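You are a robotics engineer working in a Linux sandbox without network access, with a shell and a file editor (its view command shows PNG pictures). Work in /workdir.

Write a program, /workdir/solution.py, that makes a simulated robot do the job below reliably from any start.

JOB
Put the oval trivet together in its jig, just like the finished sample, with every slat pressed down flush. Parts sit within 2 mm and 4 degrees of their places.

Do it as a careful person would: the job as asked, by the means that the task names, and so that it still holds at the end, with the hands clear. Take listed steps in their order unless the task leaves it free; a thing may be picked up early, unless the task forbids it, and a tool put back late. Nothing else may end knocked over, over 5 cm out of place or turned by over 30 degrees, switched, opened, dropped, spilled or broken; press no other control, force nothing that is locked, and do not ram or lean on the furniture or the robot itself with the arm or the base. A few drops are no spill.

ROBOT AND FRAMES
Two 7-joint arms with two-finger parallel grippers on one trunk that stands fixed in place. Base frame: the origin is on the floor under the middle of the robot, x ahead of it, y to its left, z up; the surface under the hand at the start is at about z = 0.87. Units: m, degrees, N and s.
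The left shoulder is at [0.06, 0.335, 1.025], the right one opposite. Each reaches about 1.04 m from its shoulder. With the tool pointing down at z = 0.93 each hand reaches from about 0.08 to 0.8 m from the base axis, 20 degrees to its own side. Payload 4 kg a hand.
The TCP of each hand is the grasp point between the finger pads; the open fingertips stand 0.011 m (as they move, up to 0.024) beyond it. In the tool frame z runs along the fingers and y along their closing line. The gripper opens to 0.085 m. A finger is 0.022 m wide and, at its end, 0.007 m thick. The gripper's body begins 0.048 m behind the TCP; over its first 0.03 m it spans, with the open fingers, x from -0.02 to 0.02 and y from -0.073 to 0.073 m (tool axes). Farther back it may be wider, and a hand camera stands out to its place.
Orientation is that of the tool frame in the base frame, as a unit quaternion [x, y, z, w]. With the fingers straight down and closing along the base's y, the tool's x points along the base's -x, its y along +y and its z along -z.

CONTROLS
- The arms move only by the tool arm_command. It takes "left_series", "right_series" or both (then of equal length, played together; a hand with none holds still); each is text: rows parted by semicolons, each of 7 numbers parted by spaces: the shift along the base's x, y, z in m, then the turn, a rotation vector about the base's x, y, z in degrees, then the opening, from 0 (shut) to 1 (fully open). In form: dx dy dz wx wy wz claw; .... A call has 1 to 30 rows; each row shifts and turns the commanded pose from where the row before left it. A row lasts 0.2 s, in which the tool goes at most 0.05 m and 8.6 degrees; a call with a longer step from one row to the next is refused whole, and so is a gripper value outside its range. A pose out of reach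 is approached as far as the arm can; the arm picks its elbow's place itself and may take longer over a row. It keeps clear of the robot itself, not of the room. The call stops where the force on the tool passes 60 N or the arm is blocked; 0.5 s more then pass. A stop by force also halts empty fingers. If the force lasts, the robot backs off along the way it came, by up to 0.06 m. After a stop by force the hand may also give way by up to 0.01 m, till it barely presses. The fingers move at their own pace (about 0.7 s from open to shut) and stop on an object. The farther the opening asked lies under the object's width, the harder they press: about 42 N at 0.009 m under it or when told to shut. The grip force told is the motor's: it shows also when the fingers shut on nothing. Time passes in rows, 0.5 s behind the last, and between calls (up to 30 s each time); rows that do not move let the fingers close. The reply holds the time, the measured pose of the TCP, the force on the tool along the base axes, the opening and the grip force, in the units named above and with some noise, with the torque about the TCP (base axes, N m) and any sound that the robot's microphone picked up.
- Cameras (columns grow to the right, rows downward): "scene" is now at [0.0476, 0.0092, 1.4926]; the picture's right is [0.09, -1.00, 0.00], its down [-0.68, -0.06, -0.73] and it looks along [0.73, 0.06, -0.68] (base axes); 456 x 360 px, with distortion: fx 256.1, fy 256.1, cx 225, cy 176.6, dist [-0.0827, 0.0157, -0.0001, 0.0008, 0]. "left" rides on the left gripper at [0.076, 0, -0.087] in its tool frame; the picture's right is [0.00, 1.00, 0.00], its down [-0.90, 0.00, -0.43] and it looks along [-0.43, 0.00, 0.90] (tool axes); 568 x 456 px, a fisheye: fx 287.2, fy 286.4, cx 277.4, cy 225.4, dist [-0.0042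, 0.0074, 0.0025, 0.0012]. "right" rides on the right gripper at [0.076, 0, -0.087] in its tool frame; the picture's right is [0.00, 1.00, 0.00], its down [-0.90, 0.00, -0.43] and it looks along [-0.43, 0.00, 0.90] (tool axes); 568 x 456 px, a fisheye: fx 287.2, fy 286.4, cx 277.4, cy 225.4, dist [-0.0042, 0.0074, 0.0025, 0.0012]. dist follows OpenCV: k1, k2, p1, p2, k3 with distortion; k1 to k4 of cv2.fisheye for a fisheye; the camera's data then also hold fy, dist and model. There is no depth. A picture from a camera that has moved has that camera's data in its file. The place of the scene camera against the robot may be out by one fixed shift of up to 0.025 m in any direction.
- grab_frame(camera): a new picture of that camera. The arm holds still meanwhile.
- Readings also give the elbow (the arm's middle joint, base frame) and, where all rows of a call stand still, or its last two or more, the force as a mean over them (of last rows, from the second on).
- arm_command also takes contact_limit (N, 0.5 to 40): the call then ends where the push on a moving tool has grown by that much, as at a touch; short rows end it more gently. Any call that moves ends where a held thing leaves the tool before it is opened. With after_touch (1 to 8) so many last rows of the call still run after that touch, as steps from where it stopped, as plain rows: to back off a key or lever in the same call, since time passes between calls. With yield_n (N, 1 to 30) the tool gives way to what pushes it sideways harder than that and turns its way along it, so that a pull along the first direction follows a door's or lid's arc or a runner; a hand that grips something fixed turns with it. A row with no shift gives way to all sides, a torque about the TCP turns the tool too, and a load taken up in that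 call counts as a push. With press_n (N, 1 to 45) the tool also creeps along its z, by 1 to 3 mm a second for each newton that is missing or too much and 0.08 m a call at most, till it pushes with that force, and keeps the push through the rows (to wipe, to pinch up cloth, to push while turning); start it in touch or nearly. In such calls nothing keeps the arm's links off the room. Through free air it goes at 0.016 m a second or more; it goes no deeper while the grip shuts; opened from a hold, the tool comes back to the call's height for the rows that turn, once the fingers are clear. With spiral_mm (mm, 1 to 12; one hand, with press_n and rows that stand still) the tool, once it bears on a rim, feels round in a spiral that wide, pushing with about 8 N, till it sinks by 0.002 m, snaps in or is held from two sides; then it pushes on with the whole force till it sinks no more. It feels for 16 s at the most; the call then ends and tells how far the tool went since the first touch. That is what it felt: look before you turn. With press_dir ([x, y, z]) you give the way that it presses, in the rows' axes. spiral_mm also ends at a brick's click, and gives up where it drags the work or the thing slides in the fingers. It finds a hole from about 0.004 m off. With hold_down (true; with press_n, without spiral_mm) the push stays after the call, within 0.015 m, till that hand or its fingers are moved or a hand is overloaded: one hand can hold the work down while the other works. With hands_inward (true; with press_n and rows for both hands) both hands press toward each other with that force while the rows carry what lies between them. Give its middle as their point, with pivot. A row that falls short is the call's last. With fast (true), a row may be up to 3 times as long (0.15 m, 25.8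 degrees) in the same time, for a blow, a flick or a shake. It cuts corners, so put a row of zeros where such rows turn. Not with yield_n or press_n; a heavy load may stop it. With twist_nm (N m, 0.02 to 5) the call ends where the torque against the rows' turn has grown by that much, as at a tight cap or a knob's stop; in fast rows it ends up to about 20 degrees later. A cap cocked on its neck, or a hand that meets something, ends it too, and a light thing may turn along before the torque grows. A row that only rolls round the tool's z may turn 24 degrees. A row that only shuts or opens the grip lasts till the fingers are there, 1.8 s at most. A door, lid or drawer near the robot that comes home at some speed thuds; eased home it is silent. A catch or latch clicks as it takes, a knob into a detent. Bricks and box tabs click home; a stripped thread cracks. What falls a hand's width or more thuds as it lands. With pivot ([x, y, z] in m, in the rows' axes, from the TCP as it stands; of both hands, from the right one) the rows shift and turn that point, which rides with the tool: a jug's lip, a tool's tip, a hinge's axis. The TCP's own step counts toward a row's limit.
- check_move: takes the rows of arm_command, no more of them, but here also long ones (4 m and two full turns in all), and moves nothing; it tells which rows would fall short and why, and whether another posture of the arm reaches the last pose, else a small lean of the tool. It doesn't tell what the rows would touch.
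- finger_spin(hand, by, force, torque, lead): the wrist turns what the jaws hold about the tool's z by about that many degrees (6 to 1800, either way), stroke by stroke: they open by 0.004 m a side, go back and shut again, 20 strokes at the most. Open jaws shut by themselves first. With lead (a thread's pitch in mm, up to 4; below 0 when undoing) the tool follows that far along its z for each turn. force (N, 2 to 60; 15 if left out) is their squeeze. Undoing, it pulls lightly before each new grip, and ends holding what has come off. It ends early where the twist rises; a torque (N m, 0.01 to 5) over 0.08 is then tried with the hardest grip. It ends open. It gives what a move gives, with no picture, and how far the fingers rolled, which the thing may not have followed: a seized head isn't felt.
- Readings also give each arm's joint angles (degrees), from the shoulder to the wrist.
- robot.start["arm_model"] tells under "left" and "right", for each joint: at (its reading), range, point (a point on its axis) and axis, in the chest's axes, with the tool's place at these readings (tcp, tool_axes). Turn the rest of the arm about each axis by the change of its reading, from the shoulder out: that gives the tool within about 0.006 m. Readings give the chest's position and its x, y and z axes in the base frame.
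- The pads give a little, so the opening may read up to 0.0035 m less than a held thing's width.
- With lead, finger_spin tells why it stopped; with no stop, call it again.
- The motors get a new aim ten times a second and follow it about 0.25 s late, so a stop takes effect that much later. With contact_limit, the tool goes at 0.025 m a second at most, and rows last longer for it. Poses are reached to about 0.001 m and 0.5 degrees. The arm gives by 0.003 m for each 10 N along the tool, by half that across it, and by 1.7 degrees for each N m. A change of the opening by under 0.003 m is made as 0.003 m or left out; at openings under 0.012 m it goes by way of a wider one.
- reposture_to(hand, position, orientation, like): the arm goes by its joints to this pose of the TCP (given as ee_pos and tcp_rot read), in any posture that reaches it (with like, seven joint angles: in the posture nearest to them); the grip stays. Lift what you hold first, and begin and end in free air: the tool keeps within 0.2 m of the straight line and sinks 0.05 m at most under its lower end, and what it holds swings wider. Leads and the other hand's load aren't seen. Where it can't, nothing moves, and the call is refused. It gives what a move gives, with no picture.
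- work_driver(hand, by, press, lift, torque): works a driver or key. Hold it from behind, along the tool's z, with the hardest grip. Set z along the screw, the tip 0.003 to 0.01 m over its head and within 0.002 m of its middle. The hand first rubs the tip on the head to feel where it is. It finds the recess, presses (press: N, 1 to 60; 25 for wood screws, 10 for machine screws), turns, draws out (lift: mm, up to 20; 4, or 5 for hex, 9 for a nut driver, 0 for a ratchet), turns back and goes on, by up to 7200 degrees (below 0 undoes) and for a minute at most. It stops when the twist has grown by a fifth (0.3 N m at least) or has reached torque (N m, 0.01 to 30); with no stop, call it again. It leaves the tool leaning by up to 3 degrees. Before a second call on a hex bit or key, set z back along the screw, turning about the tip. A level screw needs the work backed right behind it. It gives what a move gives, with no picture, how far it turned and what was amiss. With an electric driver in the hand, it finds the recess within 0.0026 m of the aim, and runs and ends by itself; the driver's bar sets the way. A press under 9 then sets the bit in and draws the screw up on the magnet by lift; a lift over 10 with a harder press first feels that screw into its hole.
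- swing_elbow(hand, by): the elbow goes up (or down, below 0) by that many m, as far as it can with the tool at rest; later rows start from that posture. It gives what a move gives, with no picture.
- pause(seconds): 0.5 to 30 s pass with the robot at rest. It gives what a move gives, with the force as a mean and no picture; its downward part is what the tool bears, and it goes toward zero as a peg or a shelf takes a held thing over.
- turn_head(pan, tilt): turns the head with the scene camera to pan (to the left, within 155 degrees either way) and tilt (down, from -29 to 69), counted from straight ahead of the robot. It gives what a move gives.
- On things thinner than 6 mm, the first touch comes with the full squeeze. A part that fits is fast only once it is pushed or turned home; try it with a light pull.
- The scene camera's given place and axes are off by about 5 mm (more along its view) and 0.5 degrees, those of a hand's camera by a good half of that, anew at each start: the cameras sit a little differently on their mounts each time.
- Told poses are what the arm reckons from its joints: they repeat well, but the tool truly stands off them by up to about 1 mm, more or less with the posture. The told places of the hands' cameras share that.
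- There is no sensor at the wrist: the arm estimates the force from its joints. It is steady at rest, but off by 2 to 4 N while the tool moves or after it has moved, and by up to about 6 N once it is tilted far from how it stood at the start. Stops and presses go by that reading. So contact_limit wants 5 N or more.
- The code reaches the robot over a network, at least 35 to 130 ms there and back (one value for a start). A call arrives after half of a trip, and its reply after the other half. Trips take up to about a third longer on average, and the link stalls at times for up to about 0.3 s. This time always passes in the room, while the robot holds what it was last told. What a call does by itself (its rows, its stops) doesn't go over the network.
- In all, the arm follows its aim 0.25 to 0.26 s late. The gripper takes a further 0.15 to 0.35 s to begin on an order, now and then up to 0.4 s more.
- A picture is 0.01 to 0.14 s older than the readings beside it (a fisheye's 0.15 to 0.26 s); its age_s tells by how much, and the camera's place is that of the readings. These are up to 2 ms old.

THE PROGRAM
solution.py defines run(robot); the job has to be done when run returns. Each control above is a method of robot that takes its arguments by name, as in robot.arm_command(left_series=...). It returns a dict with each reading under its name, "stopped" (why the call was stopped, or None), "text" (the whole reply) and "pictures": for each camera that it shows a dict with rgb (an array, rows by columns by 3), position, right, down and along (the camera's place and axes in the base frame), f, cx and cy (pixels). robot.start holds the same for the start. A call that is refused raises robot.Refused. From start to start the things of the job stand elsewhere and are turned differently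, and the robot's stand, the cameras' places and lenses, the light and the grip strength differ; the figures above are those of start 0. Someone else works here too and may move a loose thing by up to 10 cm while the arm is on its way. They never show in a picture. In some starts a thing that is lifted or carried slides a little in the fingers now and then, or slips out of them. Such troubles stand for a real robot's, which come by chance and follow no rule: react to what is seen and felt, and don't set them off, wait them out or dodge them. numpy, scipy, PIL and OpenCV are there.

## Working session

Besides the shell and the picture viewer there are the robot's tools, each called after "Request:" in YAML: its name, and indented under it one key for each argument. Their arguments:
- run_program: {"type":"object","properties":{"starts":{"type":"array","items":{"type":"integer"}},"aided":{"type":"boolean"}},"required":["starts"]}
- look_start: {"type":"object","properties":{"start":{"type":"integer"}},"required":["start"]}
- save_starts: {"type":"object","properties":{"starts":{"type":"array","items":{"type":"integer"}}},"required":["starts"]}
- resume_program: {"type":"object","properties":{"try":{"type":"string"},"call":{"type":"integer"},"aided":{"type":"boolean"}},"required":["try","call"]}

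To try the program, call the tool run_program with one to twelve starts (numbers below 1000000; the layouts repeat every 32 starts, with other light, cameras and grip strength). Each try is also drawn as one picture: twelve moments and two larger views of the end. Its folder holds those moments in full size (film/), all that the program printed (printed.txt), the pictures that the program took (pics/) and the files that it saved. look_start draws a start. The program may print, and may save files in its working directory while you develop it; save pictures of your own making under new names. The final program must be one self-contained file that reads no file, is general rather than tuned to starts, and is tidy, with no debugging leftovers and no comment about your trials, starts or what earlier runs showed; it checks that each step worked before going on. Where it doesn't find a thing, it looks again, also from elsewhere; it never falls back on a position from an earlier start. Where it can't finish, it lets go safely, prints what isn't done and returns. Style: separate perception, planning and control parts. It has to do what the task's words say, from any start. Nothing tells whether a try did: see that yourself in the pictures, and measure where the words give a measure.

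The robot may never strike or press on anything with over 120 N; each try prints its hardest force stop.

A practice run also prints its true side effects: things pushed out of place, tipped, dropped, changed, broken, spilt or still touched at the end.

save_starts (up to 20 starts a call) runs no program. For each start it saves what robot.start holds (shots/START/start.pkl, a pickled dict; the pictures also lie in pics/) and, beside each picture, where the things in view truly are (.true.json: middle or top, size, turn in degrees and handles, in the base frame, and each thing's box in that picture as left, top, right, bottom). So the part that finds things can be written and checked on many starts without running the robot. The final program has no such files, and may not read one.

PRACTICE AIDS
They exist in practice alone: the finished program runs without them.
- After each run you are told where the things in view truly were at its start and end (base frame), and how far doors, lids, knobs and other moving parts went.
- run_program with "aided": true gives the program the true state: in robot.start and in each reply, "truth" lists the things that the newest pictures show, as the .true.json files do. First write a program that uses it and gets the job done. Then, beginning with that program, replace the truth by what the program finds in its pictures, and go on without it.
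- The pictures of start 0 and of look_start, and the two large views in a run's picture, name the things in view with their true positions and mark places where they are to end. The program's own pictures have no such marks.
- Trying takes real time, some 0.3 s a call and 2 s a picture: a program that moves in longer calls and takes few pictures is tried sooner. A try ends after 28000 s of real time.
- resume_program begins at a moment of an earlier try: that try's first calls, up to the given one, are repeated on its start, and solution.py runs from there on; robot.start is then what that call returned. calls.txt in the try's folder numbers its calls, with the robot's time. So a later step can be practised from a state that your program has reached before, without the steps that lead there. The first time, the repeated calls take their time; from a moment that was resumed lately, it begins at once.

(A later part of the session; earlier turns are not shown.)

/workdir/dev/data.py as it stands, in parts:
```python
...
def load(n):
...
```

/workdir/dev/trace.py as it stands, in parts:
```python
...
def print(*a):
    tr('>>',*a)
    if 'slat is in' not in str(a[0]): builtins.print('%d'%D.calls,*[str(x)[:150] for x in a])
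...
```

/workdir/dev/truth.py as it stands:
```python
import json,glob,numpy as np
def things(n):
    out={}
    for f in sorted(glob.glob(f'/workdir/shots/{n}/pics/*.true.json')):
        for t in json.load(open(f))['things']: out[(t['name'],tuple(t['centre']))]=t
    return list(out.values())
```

Request:
run_program:
  starts: [3,4,9,12,1,7]
  aided: true

```text
start 3: the program ran to its end; ended at 1081 s after 753 calls; force stops 0; side effects: none; picture: runs/015_start3/film.png
truly, at the start (base frame, m): short maple trivet slat middle [0.427, 0.226, 0.891], turned -81.0 degrees; purpleheart trivet slat middle [0.478, 0.234, 0.891], turned -81.0 degrees; long maple trivet slat middle [0.53, 0.242, 0.891], turned -81.0 degrees; short maple trivet slat middle [0.581, 0.25, 0.891], turned -81.0 degrees; long maple trivet slat middle [0.632, 0.258, 0.891], turned -81.0 degrees; long walnut trivet slat middle [0.561, -0.277, 0.891], turned -1.0 degrees; short walnut trivet slat middle [0.648, -0.317, 0.891], turned 178.0 degrees; cherry trivet slat middle [0.56, -0.361, 0.891], turned -1.0 degrees; padauk trivet slat middle [0.56, -0.403, 0.891], turned -1.0 degrees; short walnut trivet slat middle [0.559, -0.445, 0.891], turned -1.0 degrees; long walnut trivet slat middle [0.559, -0.487, 0.891], turned -1.0 degrees; cherry trivet slat middle [0.558, -0.529, 0.891], turned -1.0 degrees; first trivet parts board middle [0.53, 0.242, 0.877], turned -81.0 degrees; trivet jig middle [0.56, -0.1, 0.884], turned -90.0 degrees; second trivet parts board middle [0.56, -0.403, 0.877], turned -91.0 degrees; finished sample middle [0.803, -0.063, 0.99], turned -90.0 degrees
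truly, at the end (base frame, m): short maple trivet slat middle [0.493, -0.1, 0.902], turned -90.0 degrees; purpleheart trivet slat middle [0.56, -0.1, 0.902], turned 90.0 degrees; long maple trivet slat middle [0.526, -0.1, 0.902], turned 90.0 degrees; short maple trivet slat middle [0.628, -0.1, 0.902], turned 90.0 degrees; long maple trivet slat middle [0.594, -0.1, 0.902], turned 90.0 degrees; long walnut trivet slat middle [0.56, -0.134, 0.903], turned 0.0 degrees; short walnut trivet slat middle [0.648, -0.318, 0.891], turned 178.0 degrees; cherry trivet slat middle [0.56, -0.168, 0.902], turned 0.0 degrees; padauk trivet slat middle [0.56, -0.1, 0.902], turned 0.0 degrees; short walnut trivet slat middle [0.559, -0.446, 0.891], turned -1.0 degrees; long walnut trivet slat middle [0.56, -0.066, 0.902], turned 0.0 degrees; cherry trivet slat middle [0.561, -0.032, 0.91], turned 0.0 degrees; second trivet parts board middle [0.56, -0.404, 0.877], turned -91.0 degrees; wooden mallet middle [0.598, -0.61, 0.89], turned -88.0 degrees; first trivet parts board middle [0.53, 0.242, 0.877], turned -81.0 degrees; glue bottle middle [0.77, 0.55, 0.959], turned -70.0 degrees
truly, parts that move: standing dowel slides from 0 (shut) to 21 (open) mm: 0 at the start, 0 to 0 on the way, 0 at the end
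arm fell short of its pose.
479 Trouble: the right arm fell short of its pose.
485 Trouble: the right arm fell short of its pose.
491 Trouble: the right arm fell short of its pose.
497 Trouble: the right arm fell short of its pose.
503 Trouble: the right arm fell short of its pose.
509 Trouble: the right arm fell short of its pose.
515 Trouble: the right arm fell short of its pose.
521 Trouble: the right arm fell short of its pose.
527 Trouble: the right arm fell short of its pose.
533 Trouble: the right arm fell short of its pose.
539 Trouble: the right arm fell short of its pose.
545 Trouble: the right arm fell short of its pose.
551 Trouble: the right arm fell short of its pose.
557 Trouble: the right arm fell short of its pose.
563 Trouble: the right arm fell short of its pose.
569 Trouble: the right arm fell short of its pose.
575 Trouble: the right arm fell short of its pose.
581 Trouble: the right arm fell short of its pose.
587 Trouble: the right arm fell short of its pose.
593 Trouble: the right arm fell short of its pose.
599 Trouble: the right arm fell short of its pose.
605 Trouble: the right arm fell short of its pose.
611 Trouble: the right arm fell short of its pose.
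617 Trouble: the right arm fell short of its pose.
623 Trouble: the right arm fell short of its pose.
629 Trouble: the right arm fell short of its pose.
635 Trouble: the right arm fell short of its pose.
641 Trouble: the right arm fell short of its pose.
647 Trouble: the right arm fell short of its pose.
653 Trouble: the right arm fell short of its pose.
659 Trouble: the right arm fell short of its pose.
665 Trouble: the right arm fell short of its pose.
671 Trouble: the right arm fell short of its pose.
677 Trouble: the right arm fell short of its pose.
683 Trouble: the right arm fell short of its pose.
689 Trouble: the right arm fell short of its pose.
695 Trouble: the right arm fell short of its pose.
701 Trouble: the right arm fell short of its pose.
707 Trouble: the right arm fell short of its pose.
713 Trouble: the right arm fell short of its pose.
719 Trouble: the right arm fell short of its pose.
725 Trouble: the right arm fell short of its pose.
731 Trouble: the right arm fell short of its pose.
737 Trouble: the right arm fell short of its pose.
743 Trouble: the right arm fell short of its pose.
749 Trouble: the right arm fell short of its pose.
750 Not done. These slats are not in the jig: cherry, short walnut, short walnut.
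tops [-11, -11, 0, 0, 0, 1, 1, 1, 1, 1, 12]

start 4: the program ran to its end; ended at 1076 s after 544 calls; force stops 0; side effects: none; picture: runs/015_start4/film.png
truly, at the start (base frame, m): short maple trivet slat middle [0.578, 0.255, 0.891], turned -90.0 degrees; purpleheart trivet slat middle [0.63, 0.255, 0.891], turned -90.0 degrees; long maple trivet slat middle [0.682, 0.255, 0.891], turned -90.0 degrees; short maple trivet slat middle [0.805, 0.156, 0.891], turned 86.0 degrees; long maple trivet slat middle [0.786, 0.254, 0.891], turned -90.0 degrees; long walnut trivet slat middle [0.665, -0.229, 0.891], turned 0.0 degrees; short walnut trivet slat middle [0.665, -0.271, 0.891], turned 0.0 degrees; cherry trivet slat middle [0.665, -0.313, 0.891], turned 0.0 degrees; padauk trivet slat middle [0.665, -0.355, 0.891], turned 0.0 degrees; short walnut trivet slat middle [0.665, -0.397, 0.891], turned 0.0 degrees; long walnut trivet slat middle [0.665, -0.439, 0.891], turned 0.0 degrees; cherry trivet slat middle [0.665, -0.481, 0.891], turned 0.0 degrees; air filter door middle [0.249, -0.89, 1.33], turned to 0.0 degrees (shut 0.0, open 110.0)
truly, at the end (base frame, m): short maple trivet slat middle [0.728, -0.05, 0.902], turned -90.0 degrees; purpleheart trivet slat middle [0.66, -0.05, 0.902], turned 90.0 degrees; long maple trivet slat middle [0.694, -0.05, 0.902], turned 90.0 degrees; short maple trivet slat middle [0.592, -0.05, 0.902], turned 90.0 degrees; long maple trivet slat middle [0.626, -0.05, 0.902], turned -90.0 degrees; long walnut trivet slat middle [0.66, -0.084, 0.902], turned 0.0 degrees; short walnut trivet slat middle [0.66, -0.152, 0.902], turned 0.0 degrees; cherry trivet slat middle [0.66, -0.118, 0.902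], turned 0.0 degrees; padauk trivet slat middle [0.66, -0.05, 0.902], turned 0.0 degrees; short walnut trivet slat middle [0.66, 0.052, 0.902], turned 0.0 degrees; long walnut trivet slat middle [0.66, -0.016, 0.902], turned 0.0 degrees; cherry trivet slat middle [0.66, 0.018, 0.902], turned 0.0 degrees; second trivet parts board middle [0.665, -0.355, 0.877], turned -90.0 degrees; wooden mallet middle [0.698, -0.56, 0.89], turned -88.0 degrees; first trivet parts board middle [0.683, 0.255, 0.877], turned -90.0 degrees; glue bottle middle [0.87, 0.6, 0.959], turned -70.0 degrees
truly, parts that move: air filter door turns from 0 (shut) to 110 (open) degrees: 0 at the start, 0 to 0 on the way, 0 at the end; standing dowel slides from 0 (shut) to 21 (open) mm: 0 at the start, 0 to 0 on the way, 0 at the end; standing screw slides from 0 (shut) to 20 (open) mm: 0 at the start, 0 to 0 on the way, 0 at the end
126 Trouble: the left arm was stopped: stopped in row 8 (left hand): the held thing left the tool; the commanded pose is now the measured one.
541 The trivet is together.
tops [0, 0, 0, 0, 0, 0, 0, 0, 0, 0, 1]

start 9: the program ran to its end; ended at 3627 s after 1466 calls; force stops 0; side effects: none; picture: runs/015_start9/film.png
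truly, at the start (base frame, m): short maple trivet slat middle [0.532, 0.313, 0.891], turned -84.0 degrees; purpleheart trivet slat middle [0.613, 0.305, 0.891], turned -90.0 degrees; long maple trivet slat middle [0.665, 0.305, 0.891], turned -90.0 degrees; short maple trivet slat middle [0.717, 0.305, 0.891], turned -90.0 degrees; long maple trivet slat middle [0.769, 0.305, 0.891], turned -90.0 degrees; long walnut trivet slat middle [0.665, -0.179, 0.891], turned 0.0 degrees; short walnut trivet slat middle [0.804, -0.192, 0.891], turned -79.0 degrees; cherry trivet slat middle [0.665, -0.263, 0.891], turned 0.0 degrees; padauk trivet slat middle [0.665, -0.305, 0.891], turned 0.0 degrees; short walnut trivet slat middle [0.665, -0.347, 0.891], turned 0.0 degrees; long walnut trivet slat middle [0.665, -0.389, 0.891], turned 0.0 degrees; cherry trivet slat middle [0.665, -0.431, 0.891], turned 0.0 degrees; first trivet parts board middle [0.665, 0.305, 0.877], turned -90.0 degrees; trivet jig middle [0.66, 0.0, 0.884], turned -90.0 degrees
truly, at the end (base frame, m): short maple trivet slat middle [0.592, 0.0, 0.902], turned -90.0 degrees; purpleheart trivet slat middle [0.66, 0.0, 0.902], turned 90.0 degrees; long maple trivet slat middle [0.627, 0.0, 0.902], turned 90.0 degrees; short maple trivet slat middle [0.728, 0.0, 0.902], turned -90.0 degrees; long maple trivet slat middle [0.694, 0.0, 0.902], turned -90.0 degrees; long walnut trivet slat middle [0.66, -0.034, 0.903], turned 0.0 degrees; short walnut trivet slat middle [0.66, 0.102, 0.902], turned 0.0 degrees; cherry trivet slat middle [0.66, -0.068, 0.902], turned 0.0 degrees; padauk trivet slat middle [0.66, 0.0, 0.902], turned 0.0 degrees; short walnut trivet slat middle [0.66, -0.102, 0.904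], turned 0.0 degrees; long walnut trivet slat middle [0.66, 0.034, 0.903], turned 0.0 degrees; cherry trivet slat middle [0.674, -0.464, 0.876], turned 1.0 degrees; first trivet parts board middle [0.665, 0.305, 0.877], turned -90.0 degrees; second trivet parts board middle [0.664, -0.298, 0.877], turned -88.0 degrees; wooden mallet middle [0.69, -0.491, 0.89], turned -89.0 degrees; glue bottle middle [0.87, 0.65, 0.959], turned -70.0 degrees
truly, parts that move: standing dowel slides from 0 (shut) to 21 (open) mm: 0 at the start, 0 to 0 on the way, 0 at the end; standing screw slides from 0 (shut) to 20 (open) mm: 0 at the start, 0 to 0 on the way, 0 at the end
f its pose.
1110 Trouble: the right arm was stopped: stopped in row 3 (right hand): the force on the tool changed by as much as was asked; the commanded pose now lies 
1132 Trouble: the right arm was stopped: stopped in row 4 (right hand): the force on the tool changed by as much as was asked; the commanded pose now lies 
1149 Trouble: the right arm fell short of its pose.
1165 Trouble: the right arm was stopped: stopped in row 4 (right hand): the force on the tool changed by as much as was asked; the commanded pose now lies 
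1180 Trouble: the right arm was stopped: stopped in row 4 (right hand): the force on the tool changed by as much as was asked; the commanded pose now lies 
1196 Trouble: the right arm fell short of its pose.
1213 Trouble: the right arm fell short of its pose.
1230 Trouble: the right arm fell short of its pose.
1248 Trouble: the right arm was stopped: stopped in row 3 (right hand): the force on the tool changed by as much as was asked; the commanded pose now lies 
1264 Trouble: the right arm fell short of its pose.
1280 Trouble: the right arm was stopped: stopped in row 4 (right hand): the force on the tool changed by as much as was asked; the commanded pose now lies 
1297 Trouble: the right arm fell short of its pose.
1314 Trouble: the right arm fell short of its pose.
1330 Trouble: the right arm was stopped: stopped in row 4 (right hand): the force on the tool changed by as much as was asked; the commanded pose now lies 
1347 Trouble: the right arm was stopped: stopped in row 4 (right hand): the force on the tool changed by as much as was asked; the commanded pose now lies 
1364 Trouble: the right arm was stopped: stopped in row 3 (right hand): the force on the tool changed by as much as was asked; the commanded pose now lies 
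1380 Trouble: the right arm fell short of its pose.
1397 Trouble: the right arm fell short of its pose.
1414 Trouble: the right arm fell short of its pose.
1432 Trouble: the right arm was stopped: stopped in row 3 (right hand): the force on the tool changed by as much as was asked; the commanded pose now lies 
1447 Trouble: the right arm was stopped: stopped in row 3 (right hand): the force on the tool changed by as much as was asked; the commanded pose now lies 
1462 Trouble: the right arm was stopped: stopped in row 4 (right hand): the force on the tool changed by as much as was asked; the commanded pose now lies 
1463 Not done. These slats are not in the jig: cherry.
tops [-32, 0, 0, 0, 0, 1, 1, 1, 1, 2, 4]

start 12: the program ran to its end; ended at 1838 s after 816 calls; force stops 0; side effects: none; picture: runs/015_start12/film.png
truly, at the start (base frame, m): short maple trivet slat middle [0.597, 0.378, 0.891], turned 79.0 degrees; purpleheart trivet slat middle [0.632, 0.29, 0.891], turned -99.0 degrees; long maple trivet slat middle [0.684, 0.282, 0.891], turned -99.0 degrees; short maple trivet slat middle [0.735, 0.274, 0.891], turned -99.0 degrees; long maple trivet slat middle [0.825, 0.296, 0.891], turned -76.0 degrees; long walnut trivet slat middle [0.715, -0.229, 0.891], turned 0.0 degrees; short walnut trivet slat middle [0.715, -0.271, 0.891], turned 0.0 degrees; cherry trivet slat middle [0.715, -0.313, 0.891], turned 0.0 degrees; padauk trivet slat middle [0.715, -0.355, 0.891], turned 0.0 degrees; short walnut trivet slat middle [0.715, -0.397, 0.891], turned 0.0 degrees; long walnut trivet slat middle [0.715, -0.439, 0.891], turned 0.0 degrees; cherry trivet slat middle [0.715, -0.481, 0.891], turned 0.0 degrees
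truly, at the end (base frame, m): short maple trivet slat middle [0.642, -0.05, 0.902], turned -90.0 degrees; purpleheart trivet slat middle [0.71, -0.05, 0.902], turned 90.0 degrees; long maple trivet slat middle [0.744, -0.05, 0.902], turned -90.0 degrees; short maple trivet slat middle [0.587, -0.052, 0.876], turned 89.0 degrees; long maple trivet slat middle [0.676, -0.05, 0.902], turned -90.0 degrees; long walnut trivet slat middle [0.715, -0.229, 0.891], turned 0.0 degrees; short walnut trivet slat middle [0.715, -0.271, 0.891], turned 0.0 degrees; cherry trivet slat middle [0.715, -0.313, 0.891], turned 0.0 degrees; padauk trivet slat middle [0.715, -0.355, 0.891], turned 0.0 degrees; short walnut trivet slat middle [0.715, -0.397, 0.891], turned 0.0 degrees; long walnut trivet slat middle [0.715, -0.439, 0.891], turned 0.0 degrees; cherry trivet slat middle [0.715, -0.481, 0.891], turned 0.0 degrees; second trivet parts board middle [0.715, -0.355, 0.877], turned -90.0 degrees; first trivet parts board middle [0.684, 0.282, 0.877], turned -99.0 degrees; wooden mallet middle [0.748, -0.56, 0.89], turned -88.0 degrees
truly, parts that move: standing dowel slides from 0 (shut) to 21 (open) mm: 0 at the start, 0 to 0 on the way, 0 at the end
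195 Trouble: the short maple slat is not between the fingers.
237 Trouble: the right arm fell short of its pose.
258 Trouble: the right arm fell short of its pose.
281 Trouble: the right arm fell short of its pose.
302 Trouble: the right arm fell short of its pose.
324 Trouble: the right arm fell short of its pose.
345 Trouble: the right arm fell short of its pose.
367 Trouble: the right arm fell short of its pose.
389 Trouble: the right arm fell short of its pose.
392 Trouble: the short maple slat is not between the fingers.
410 Trouble: the right arm fell short of its pose.
426 Trouble: the right arm fell short of its pose.
447 Trouble: the right arm fell short of its pose.
469 Trouble: the right arm fell short of its pose.
490 Trouble: the right arm fell short of its pose.
511 Trouble: the right arm fell short of its pose.
532 Trouble: the right arm fell short of its pose.
553 Trouble: the right arm fell short of its pose.
574 Trouble: the right arm fell short of its pose.
595 Trouble: the right arm fell short of its pose.
616 Trouble: the right arm fell short of its pose.
638 Trouble: the right arm fell short of its pose.
659 Trouble: the right arm fell short of its pose.
680 Trouble: the right arm fell short of its pose.
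682 Trouble: the left arm was stopped: stopped in row 13 (left hand): the held thing left the tool; the commanded pose is now the measured one.
813 Not done. These slats are not in the jig: short maple, padauk, long walnut, long walnut, cherry, cherry, short walnut, short walnut.
tops [-32, -11, -11, -11, -11, -11, -11, -11, 0, 0, 0, 0]

start 1: the program ran to its end; ended at 51 s after 27 calls; force stops 0; side effects: none; picture: runs/015_start1/film.png
truly, at the start (base frame, m): short maple trivet slat middle [0.493, 0.432, 0.891], turned -94.0 degrees; purpleheart trivet slat middle [0.565, 0.366, 0.891], turned -89.0 degrees; long maple trivet slat middle [0.617, 0.366, 0.891], turned -89.0 degrees; short maple trivet slat middle [0.669, 0.367, 0.891], turned -89.0 degrees; long maple trivet slat middle [0.744, 0.445, 0.891], turned 97.0 degrees; long walnut trivet slat middle [0.615, -0.129, 0.891], turned 0.0 degrees; short walnut trivet slat middle [0.532, -0.165, 0.891], turned -10.0 degrees; cherry trivet slat middle [0.615, -0.213, 0.891], turned 0.0 degrees; padauk trivet slat middle [0.615, -0.255, 0.891], turned 0.0 degrees; short walnut trivet slat middle [0.615, -0.297, 0.891], turned 0.0 degrees; long walnut trivet slat middle [0.615, -0.339, 0.891], turned 0.0 degrees; cherry trivet slat middle [0.615, -0.381, 0.891], turned 0.0 degrees; second trivet parts board middle [0.615, -0.255, 0.877], turned -90.0 degrees; trivet jig middle [0.61, 0.05, 0.884], turned -90.0 degrees; first trivet parts board middle [0.617, 0.366, 0.877], turned -89.0 degrees
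truly, at the end (base frame, m): short maple trivet slat middle [0.493, 0.432, 0.891], turned -94.0 degrees; purpleheart trivet slat middle [0.565, 0.366, 0.891], turned -89.0 degrees; long maple trivet slat middle [0.617, 0.366, 0.891], turned -89.0 degrees; short maple trivet slat middle [0.669, 0.367, 0.891], turned -89.0 degrees; long maple trivet slat middle [0.744, 0.445, 0.891], turned 97.0 degrees; long walnut trivet slat middle [0.615, -0.129, 0.891], turned 0.0 degrees; short walnut trivet slat middle [0.532, -0.165, 0.891], turned -10.0 degrees; cherry trivet slat middle [0.615, -0.213, 0.891], turned 0.0 degrees; padauk trivet slat middle [0.615, -0.255, 0.891], turned 0.0 degrees; short walnut trivet slat middle [0.615, -0.297, 0.891], turned 0.0 degrees; long walnut trivet slat middle [0.615, -0.339, 0.891], turned 0.0 degrees; cherry trivet slat middle [0.615, -0.381, 0.891], turned 0.0 degrees; first trivet parts board middle [0.617, 0.366, 0.877], turned -89.0 degrees; wooden mallet middle [0.648, -0.46, 0.89], turned -88.0 degrees; second trivet parts board middle [0.615, -0.255, 0.877], turned -90.0 degrees; glue bottle middle [0.82, 0.7, 0.959], turned -70.0 degrees
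23 Stopped: the left arm fell short of its pose.
24 Not done. These slats are not in the jig: short maple, long maple, purpleheart, long maple, short maple, padauk, long walnut, long walnut, cherry, che

start 7: the program ran to its end; ended at 1060 s after 546 calls; force stops 0; side effects: none; picture: runs/015_start7/film.png
truly, at the start (base frame, m): short maple trivet slat middle [0.487, 0.319, 0.891], turned -100.0 degrees; purpleheart trivet slat middle [0.538, 0.311, 0.891], turned -100.0 degrees; long maple trivet slat middle [0.59, 0.302, 0.891], turned -100.0 degrees; short maple trivet slat middle [0.641, 0.293, 0.891], turned -100.0 degrees; long maple trivet slat middle [0.689, 0.363, 0.891], turned 78.0 degrees; long walnut trivet slat middle [0.615, -0.229, 0.891], turned 0.0 degrees; short walnut trivet slat middle [0.615, -0.271, 0.891], turned 0.0 degrees; cherry trivet slat middle [0.615, -0.313, 0.891], turned 0.0 degrees; padauk trivet slat middle [0.615, -0.355, 0.891], turned 0.0 degrees; short walnut trivet slat middle [0.615, -0.397, 0.891], turned 0.0 degrees; long walnut trivet slat middle [0.615, -0.439, 0.891], turned 0.0 degrees; cherry trivet slat middle [0.615, -0.481, 0.891], turned 0.0 degrees; first trivet parts board middle [0.59, 0.302, 0.877], turned -100.0 degrees; trivet jig middle [0.61, -0.05, 0.884], turned -90.0 degrees; second trivet parts board middle [0.615, -0.355, 0.877], turned -90.0 degrees
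truly, at the end (base frame, m): short maple trivet slat middle [0.678, -0.05, 0.902], turned 90.0 degrees; purpleheart trivet slat middle [0.61, -0.05, 0.902], turned 90.0 degrees; long maple trivet slat middle [0.576, -0.05, 0.902], turned 90.0 degrees; short maple trivet slat middle [0.542, -0.05, 0.902], turned -90.0 degrees; long maple trivet slat middle [0.644, -0.05, 0.902], turned 90.0 degrees; long walnut trivet slat middle [0.61, -0.084, 0.902], turned 0.0 degrees; short walnut trivet slat middle [0.61, -0.152, 0.902], turned 0.0 degrees; cherry trivet slat middle [0.61, -0.118, 0.902], turned 0.0 degrees; padauk trivet slat middle [0.61, -0.05, 0.902], turned 0.0 degrees; short walnut trivet slat middle [0.61, 0.052, 0.902], turned 0.0 degrees; long walnut trivet slat middle [0.61, -0.016, 0.902], turned 0.0 degrees; cherry trivet slat middle [0.61, 0.018, 0.902], turned 0.0 degrees; second trivet parts board middle [0.615, -0.354, 0.877], turned -90.0 degrees; first trivet parts board middle [0.59, 0.302, 0.877], turned -100.0 degrees; wooden mallet middle [0.648, -0.56, 0.89], turned -88.0 degrees; glue bottle middle [0.82, 0.6, 0.959], turned -70.0 degrees
truly, parts that move: standing dowel slides from 0 (shut) to 21 (open) mm: 0 at the start, 0 to 0 on the way, 0 at the end
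543 The trivet is together.
tops [0, 0, 0, 0, 0, 0, 0, 0, 0, 0, 0]
```

```bash
cd /workdir; cat runs/015_start1/trace.txt | cut -c1-300; tail -8 runs/015_start1/calls.txt | cut -c1-400; echo; grep -n -m3 -B12 SHORT runs/015_start3/trace.txt | cut -c1-260 | head -60
```

```text
3 8s   swing left [  86.9  380.9 1442.0]
6 18s   ELBOW left [ 146.0  487.1 1406.0]
20 42s   swing left [ 161.2  423.9 1423.0]
23 48s   SHORT [572.8  53.8 980.0] [ 32.7 -48.8  11.0  -2.3  -2.9   3.7] slack 80 [175.3, -56.8, 93.4, 83.1, 76.8, 100.7, -116.5]
23 48s >> Stopped: the left arm fell short of its pose.
24 51s   ELBOW left [ 219.0  684.9 1186.0]
24 51s >> Not done. These slats are not in the jig: short maple, long maple, purpleheart, long maple, short maple, padauk, long walnut, long walnut, cherry, cherry, short walnut, short walnut.
20 42.4 s swing_elbow
21 46.3 s arm_command
22 47.0 s arm_command
23 47.8 s arm_command
24 51.0 s arm_command
25 51.0 s grab_frame
26 51.1 s grab_frame
27 51.2 s grab_frame

1-1 2s   swing right [  94.0 -393.9 1438.9]
2-19 40s   ELBOW right [ 147.9 -607.0 1330.0]
3-31 60s jig [ 559.6 -100.3  890.0    0.0    0.0    0.1] [-1.2  0.0  0.1 -0.0 -0.1 -0.0] [ 1.8  2.7 -7.2 -0.1 -0.1  0.0]
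4-42 74s survey [559.0 229.7] False gone [] new ['purpleheart [477.0 234.0 891.0] h99 q0', 'long maple [631.0 258.0 891.0] h99 q0', 'long maple [528.0 242.0 891.0] h99 q0', 'short maple [425.0 226.0 891.0] h99 q0', 'short maple [580.0 250.0 891.0] h99 q0'] mis
5-44 82s   swing right [ 143.9 -490.9 1404.9]
6-45 84s   ELBOW right [ 177.1 -457.9 1409.0]
7-46 86s   swing right [ 177.9 -390.9 1424.0]
8-55 95s   swing right [ 146.9 -390.1 1432.0]
9-57 97s survey [ 560.2 -430.3] False gone [] new ['long walnut [ 560.0 -278.0  891.0] h-1 q0', 'cherry [ 558.0 -530.0  891.0] h180 q0', 'padauk [ 559.0 -404.0  891.0] h-1 q0', 'long walnut [ 559.0 -488.0  891.0] h-1 q0', 'cherry [ 559.0 -361.0  891.0] h-1 q0'
10-57 97s == short maple right tooth 17 lean 25 roll 0 op 26 cost 0.6 from [425.1 225.6 891.0] to 0
11:60 108s   SHORT [423.5 235.3 956.4] [-125.5  -17.0  -83.0   -8.1   -2.1   18.6] slack 110 [175.4, -52.3, 94.0, 93.6, 55.4, 62.1, -8.0]
12-60 108s >> Trouble: the right arm fell short of its pose.
13-60 108s == short maple right tooth -17 lean 25 roll 0 op 26 cost 0.7 from [425.1 225.6 891.0] to 0
14:63 110s   SHORT [428.9 201.7 956.4] [-92.7 -13.3 -68.9  -8.3  -1.6  18.6] slack 114 [175.4, -52.6, 94.0, 93.2, 55.6, 61.8, -7.7]
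--
24-76 138s   jig  (0.98 0.97 200) [ 0.1  0.2  0.3 -0.0  0.0  0.0]
25-78 141s   lined [ 0.3  0.4 -0.1  0.1  0.1 -0.1]
26-80 144s    press 12: [ 0.6  0.0  0.9  0.9 -0.0] F [-0.4 -0.6  9.4]
27-81 146s    press 24: [ 0.6  0.1 -0.7  0.3 -0.1] F [-3.3  0.5 23.2]
28-87 156s    press 9: 1.0 F [-2.4 -0.4 10.8]
29-88 158s    press 26: 0.9 F [-2.3  0.2 25.3]
30-92 166s    press 9: 1.2 F [-1.7  0.3  8.3]
31-93 167s    press 26: 1.0 F [-4.8  2.2 26.2]
32-95 170s >> The short maple slat is in (1 of 12).
33-95 170s == long maple right tooth 17 lean 25 roll 0 op 26 cost 0.7 from [528.3 242.0 891.1] to 1
34-96 176s   ELBOW left [ 150.0  469.0 1411.9]
35-97 178s   swing right [ 146.0 -476.0 1410.2]
36:100 183s   SHORT [526.7 251.7 956.5] [-160.7  -41.3  -94.9  -10.0   -4.6   23.2] slack 31 [175.3, -60.4, 90.5, 82.0, 62.4, 73.4, -4.6]
```

```bash
cd /workdir; grep -n -m3 -B10 SHORT runs/015_start12/trace.txt | cut -c1-260 | head -50; echo; grep -n -m2 -B10 SHORT runs/015_start9/trace.txt | cut -c1-260 | head -40
```

```text
71-189 362s   confirm True (0.90 0.85 148) [-0.0  0.0  0.2 -0.1  0.2 -0.0] true-est [ 0.4 -0.2 -0.2]
72-195 377s    STOP stopped in row 6 (left hand): the held thing left the tool; the commanded pose is now the measured one
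73-195 377s   opening 0.0
74-195 377s >> Trouble: the short maple slat is not between the fingers.
75-209 398s survey [551.0 -49.7] True gone [] new ['short maple [538.0 -48.0 877.0] h91 q3'] missing []
76-209 398s == short maple left tooth -17 lean 25 roll 0 op 38 cost 4.2 from [538.4 -47.5 876.7] to [450.3 -49.7 876.0]
77-212 424s   confirm True (0.92 0.94 190) [-0.9  0.2 -0.5 -0.1 -0.1  0.1] true-est [0.4 0.5 0.9]
78-216 432s   handover ('0.2', array([530.0,   0.0, 950.0, -39.2,  27.4, -66.2]), 'right', '-51')
79-218 441s   ELBOW right [ 186.0 -473.0 1400.0]
80-219 443s   ELBOW right [ 243.0 -461.1 1380.1]
81:237 479s   SHORT [534.5 -56.9 997.5] [-33.3  10.1   9.5 -57.1   3.4 139.2] slack 1 [-8.2, 48.0, -61.3, 74.4, -156.3, -67.5, -130.4]
82-237 479s >> Trouble: the right arm fell short of its pose.
83-249 499s survey [523.0 -54.4] True gone [] new ['short maple [540.0 -57.0 878.0] h68 q1'] missing []
84-249 499s == short maple right tooth -17 lean 25 roll 0 op 38 cost 4.6 from [539.7 -56.6 877.9] to [450.3 -49.7 876.0]
85-251 526s   confirm True (0.76 0.77 169) [-0.2 -0.2 -0.5 -0.0  0.5  0.0] true-est [ 0.8 -1.7  1.0]
86-255 533s   handover ('0.2', array([480.0,   0.0, 950.0, -30.0, -42.9, 103.5]), 'left', '-51')
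87:258 537s   SHORT [471.7 -29.0 967.9] [-50.7  19.5  -4.3  21.2 -13.4  38.8] slack 29 [-9.4, 90.1, -133.4, 100.7, -85.6, -109.1, 175.2]
88-258 537s >> Trouble: the right arm fell short of its pose.
89-262 550s    STOP stopped in row 9 (right hand): the force on the tool changed by as much as was asked; the commanded pose now lies on the row's line, as far along as the tool got
90-264 553s == short maple left tooth -17 lean 25 roll 0 op 38 cost 4.2 from [550.6 -49.6 876.0] to [500.3 -49.7 876.0]
91-265 558s   ELBOW right [ 187.0 -668.9 1239.9]
92-267 562s   confirm True (0.91 0.90 187) [-1.3  0.2 -0.6  0.1 -1.0  0.0] true-est [-0.3 -0.2  0.2]
93-272 571s   handover ('0.2', array([530.0,   0.0, 950.0, -39.2,  27.4, -66.2]), 'right', '-51')
94-274 576s   swing right [ 153.1 -619.0 1317.0]
95:277 583s   SHORT [ 502.3 -104.2 1014.4] [-74.6 -36.0 -66.4   3.0 -23.6  24.5] slack 30 [-26.0, 82.0, -137.2, 124.1, -86.6, -114.3, 175.4]

266-594 1184s >> Trouble: the right arm was stopped: stopped in row 4 (right hand): the force on the tool changed by as much as was asked; the commanded pose now lies on the row's line, as far along as the tool got.
267-595 1186s   swing right [ 227.1 -417.0 1401.0]
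268-606 1199s survey [ 673.8 -469.4] True gone [] new ['cherry [ 674.0 -469.0  877.0] h1 q3'] missing []
269-606 1199s == cherry right tooth -51 lean 15 roll 0 op 38 cost 5.5 from [ 673.8 -469.3  876.8] to [499.8   0.0 876.0]
270-608 1223s   confirm True (0.96 0.94 167) [ 0.5  0.4 -0.2 -0.0 -0.0 -0.1] true-est [-0.3  0.5 -0.5]
271-610 1226s    STOP stopped in row 4 (right hand): the force on the tool changed by as much as was asked; the commanded pose now lies on the row's line, as far along as the tool got
272-610 1226s >> Trouble: the right arm was stopped: stopped in row 4 (right hand): the force on the tool changed by as much as was asked; the commanded pose now lies on the row's line, as far along as the tool got.
273-621 1239s survey [ 673.8 -469.3] True gone [] new ['cherry [ 674.0 -469.0  877.0] h1 q3'] missing []
274-621 1239s == cherry right tooth 51 lean 25 roll 0 op 38 cost 5.6 from [ 673.9 -469.3  876.9] to [499.8   0.0 876.0]
275-623 1261s   confirm True (0.97 0.95 132) [ 0.3 -0.0 -0.5 -0.0  0.0  0.0] true-est [-0.2  0.9 -0.2]
276:626 1265s   SHORT [ 718.4 -468.6  922.0] [ 2.4  3.2 -4.4 -0.6 -0.0 -0.0] slack 145 [-14.3, 39.6, 1.5, 77.0, -11.3, 40.2, 23.8]
--
297-678 1387s survey [ 673.9 -469.4] True gone [] new ['cherry [ 674.0 -464.0  877.0] h-179 q1'] missing []
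298-678 1387s == cherry right tooth -79 lean 25 roll 0 op 38 cost 5.7 from [ 674.0 -464.1  876.7] to [499.8   0.0 876.0]
299-680 1419s   confirm True (0.94 0.94 175) [-0.0 -0.1 -0.2  0.1 -0.0 -0.1] true-est [ 0.1 -0.6 -0.7]
300-682 1422s    STOP stopped in row 4 (right hand): the force on the tool changed by as much as was asked; the commanded pose now lies on the row's line, as far along as the tool got
301-682 1422s >> Trouble: the right arm was stopped: stopped in row 4 (right hand): the force on the tool changed by as much as was asked; the commanded pose now lies on the row's line, as far along as the tool got.
302-690 1433s   ELBOW right [ 235.0 -452.9 1386.9]
303-692 1434s   swing right [ 235.0 -452.9 1386.9]
304-694 1436s survey [ 674.0 -464.1] True gone [] new ['cherry [ 674.0 -464.0  877.0] h-179 q1'] missing []
305-694 1436s == cherry right tooth 17 lean 35 roll 0 op 38 cost 5.8 from [ 674.0 -464.0  876.8] to [499.8   0.0 876.0]
306-696 1462s   confirm True (0.92 0.82 136) [ 0.0  0.1 -0.4  0.0  0.1 -0.1] true-est [-0.0 -0.8 -0.6]
307:699 1466s   SHORT [ 682.8 -464.2  921.8] [ 2.6  1.6 -2.5 -0.5  0.7 -0.1] slack 173 [-27.8, 33.6, -16.0, 97.6, -4.3, 15.7, 22.0]
```

```bash
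cd /workdir; cat dev/model.py | head -30; python3 -c "
import pickle,numpy as np
s=pickle.load(open('shots/0/start.pkl','rb'))
for h in ('left','right'):
    print(h)
    for k,v in s['arm_model'][h].items(): print(' ',k,v)
"; cat dev/p1.py; cat dev/p2.py | head -60
```

```text
MODEL={'left': {'at': [6.68, 19.05, -30.68, 77.67, 9.61, 85.82, 143.31], 'range': [[-175.0, 175.0], [-126.0, 126.0], [-175.0, 175.0], [2.0, 145.0], [-175.0, 175.0], [-117.0, 117.0], [-175.0, 175.0]], 'point': [[0.06, 0.33, -0.1284], [0.0606, 0.3353, 0.0], [0.1296, 0.3337, 0.1989], [0.1941, 0.3206, 0.3988], [0.3572, 0.1914, 0.3847], [0.4418, 0.1281, 0.3771], [0.4417, 0.1279, 0.2096]], 'axis': [[0.0, 0.0, -1.0], [0.1164, 0.9932, 0.0], [0.3242, -0.038, 0.9452], [0.5791, 0.7981, -0.1666], [0.8, -0.5956, -0.0724], [0.5972, 0.8021, 0.0], [0.0003, -0.0002, -1.0]], 'slides': [False, False, False, False, False, False, False], 'tcp': [0.4418, 0.1279, 0.0676], 'tool_axes': [[-1.0, -0.0004, -0.0003], [-0.0004, 1.0, -0.0002], [0.0003, -0.0002, -1.0]]}, 'right': {'at': [122.03, -29.59, 72.36, 91.15, 28.34, 97.59, 131.88], 'range': [[-175.0, 175.0], [-126.0, 126.0], [-175.0, 175.0], [2.0, 145.0], [-175.0, 175.0], [-117.0, 117.0], [-175.0, 175.0]], 'point': [[0.06, -0.33, -0.1284], [0.0646, -0.3272, 0.0], [0.1251, -0.4118, 0.1829], [0.1757, -0.4965, 0.3689], [0.3094, -0.3394, 0.3994], [0.3795, -0.2612, 0.4134], [0.3793, -0.2611, 0.246]], 'axis': [[0.0, 0.0, 1.0], [-0.8478, -0.5303, 0.0], [-0.2618, 0.4186, -0.8696], [-0.6964, 0.5419, 0.4705], [-0.6628, -0.737, -0.1321], [-0.7436, 0.6687, 0.0001], [0.0001, 0.0, 1.0]], 'slides': [False, False, False, False, False, False, False], 'tcp': [0.3793, -0.2611, 0.1039], 'tool_axes': [[-1.0, 0.0014, 0.0001], [0.0014, 1.0, 0.0], [-0.0001, 0.0, -1.0]]}}
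left
  at [1.47, 10.13, -23.49, 76.87, 4.02, 93.77, 155.66]
  range [[-175.0, 175.0], [-126.0, 126.0], [-175.0, 175.0], [2.0, 145.0], [-175.0, 175.0], [-117.0, 117.0], [-175.0, 175.0]]
  point [[0.06, 0.33, -0.1284], [0.0601, 0.3354, 0.0], [0.0973, 0.3408, 0.2071], [0.1316, 0.3341, 0.4146], [0.3184, 0.2425, 0.4289], [0.4147, 0.1987, 0.436], [0.4147, 0.1985, 0.2685]]
  axis [[0.0, 0.0, -1.0], [0.0257, 0.9997, 0.0], [0.1758, -0.0045, 0.9844], [0.4158, 0.9068, -0.0701], [0.9089, -0.4116, 0.0664], [0.4125, 0.9109, -0.0002], [0.0005, -0.0004, -1.0]]
  slides [False, False, False, False, False, False, False]
  tcp [0.4147, 0.1984, 0.1265]
  tool_axes [[-1.0, 0.0004, -0.0005], [0.0004, 1.0, -0.0004], [0.0005, -0.0004, -1.0]]
right
  at [31.01, 7.41, -4.56, 70.43, 0.61, 102.13, 144.56]
  range [[-175.0, 175.0], [-126.0, 126.0], [-175.0, 175.0], [2.0, 145.0], [-175.0, 175.0], [-117.0, 117.0], [-175.0, 175.0]]
  point [[0.06, -0.33, -0.1284], [0.0628, -0.3346, 0.0], [0.0893, -0.3261, 0.2086], [0.1089, -0.3069, 0.4173], [0.2712, -0.1837, 0.4614], [0.3555, -0.1236, 0.4837], [0.3556, -0.1234, 0.3163]]
  axis [[0.0, 0.0, 1.0], [-0.5151, 0.8571, 0.0], [-0.1106, -0.0665, -0.9916], [-0.581, 0.8138, 0.0103], [-0.7968, -0.5662, -0.211], [-0.5793, 0.8152, -0.0001], [-0.0008, -0.0004, 1.0]]
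  slides [False, False, False, False, False, False, False]
  tcp [0.3557, -0.1233, 0.1742]
  tool_axes [[-1.0, 0.0007, -0.0008], [0.0007, 1.0, 0.0004], [0.0008, 0.0004, -1.0]]
from viz import *
from truth import things
import time
KN={k.name:k for k in KINDS}
def scene(n):
    st=pickle.load(open(f'/workdir/shots/{n}/start.pkl','rb')); T=things(n)
    j=[t for t in T if t['name']=='trivet jig']
    if j: c=j[0]['centre']
    else:
        u=[t['centre'] for t in T if 'padauk' in t['name']][0]; c=(round((u[0]-0.01)/0.05)*0.05+0.01,round((u[1]+0.305)/0.05)*0.05)
    b=Bench(moved(c[0],c[1],PLATE_Z))
    b.loose=[Slat(KN[t['name'][:-12]],moved(*t['centre'])@turned('z',t['yaw'])) for t in T if 'slat' in t['name']]
    return b,Planner(b,{h:Reach(st,h) for h in ('right','left')})
def desc(t,pl):
    p=t.pick; r=pl.reaches[p.hand]
    return '%s%s/%s t%d l%d r%d o%d c%.1f'%(''.join(w[0] for w in p.slat.kind.name.split()),'' if t.slot else '*',p.hand[0],p.grip.tooth*1000,p.grip.lean,p.roll,p.opening*1000,t.cost)
if __name__=='__main__':
  for n in map(int,sys.argv[1:]):
    b,pl=scene(n); t0=time.time(); out=[]
    print(n,b.jig[:2,3],len(b.loose),end=' ')
    while b.open_slots() and len(out)<20:
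        t=pl.next_transfer()
        if t is None: out.append('NONE'); break
        b.forget(t.pick.slat)
        if t.slot:
            b.filled.append(t.slot); P=pl.presses(t.pick.hand,t.slot,t.goal@t.pick.grip.tool); sl=min(pl.reaches[t.pick.hand].slack(raised(q,0.025)) for q in P)
            if sl<0.004: out.append('PRESS%.0f'%(sl*1000))
        else: b.loose.append(Slat(t.pick.slat.kind,t.goal))
        if t.cost>1.3: out.append(desc(t,pl))
    print('%.1fs'%(time.time()-t0),' | '.join(out))
from p1 import *
for n in (3,0,12):
    b,pl=scene(n)
    for h,r in pl.reaches.items():
        print(n,h,'park %.0f'%(r.slack(parking_pose(r))*1000),'over',pv(overview(r,0))[:3],[tuple(np.r_[v[:2,3]*1000,np.degrees(np.arccos(-v[2,2]))].round().astype(int).tolist()) for v in survey_views(r,b.jig[:2,3]+[0,r.side*0.33])])
    for k,q in product((SHORT_WALNUT,LONG_MAPLE),(1,2,3)):
        out=[]
        for h,flip in product(pl.reaches,(np.eye(4),HALF_TURN)):
            H=pl.handover(h,k,turned('x',-90*q)@flip,grips_for(k,q,False)[0].tool); out.append(H and '%.1f(%.2f,%.1f,t%.0f)'%(H.cost,*H.frame[:2,3],H.grip.tooth*1000))
        if q!=3: print('  ',k.name,q,out)
```

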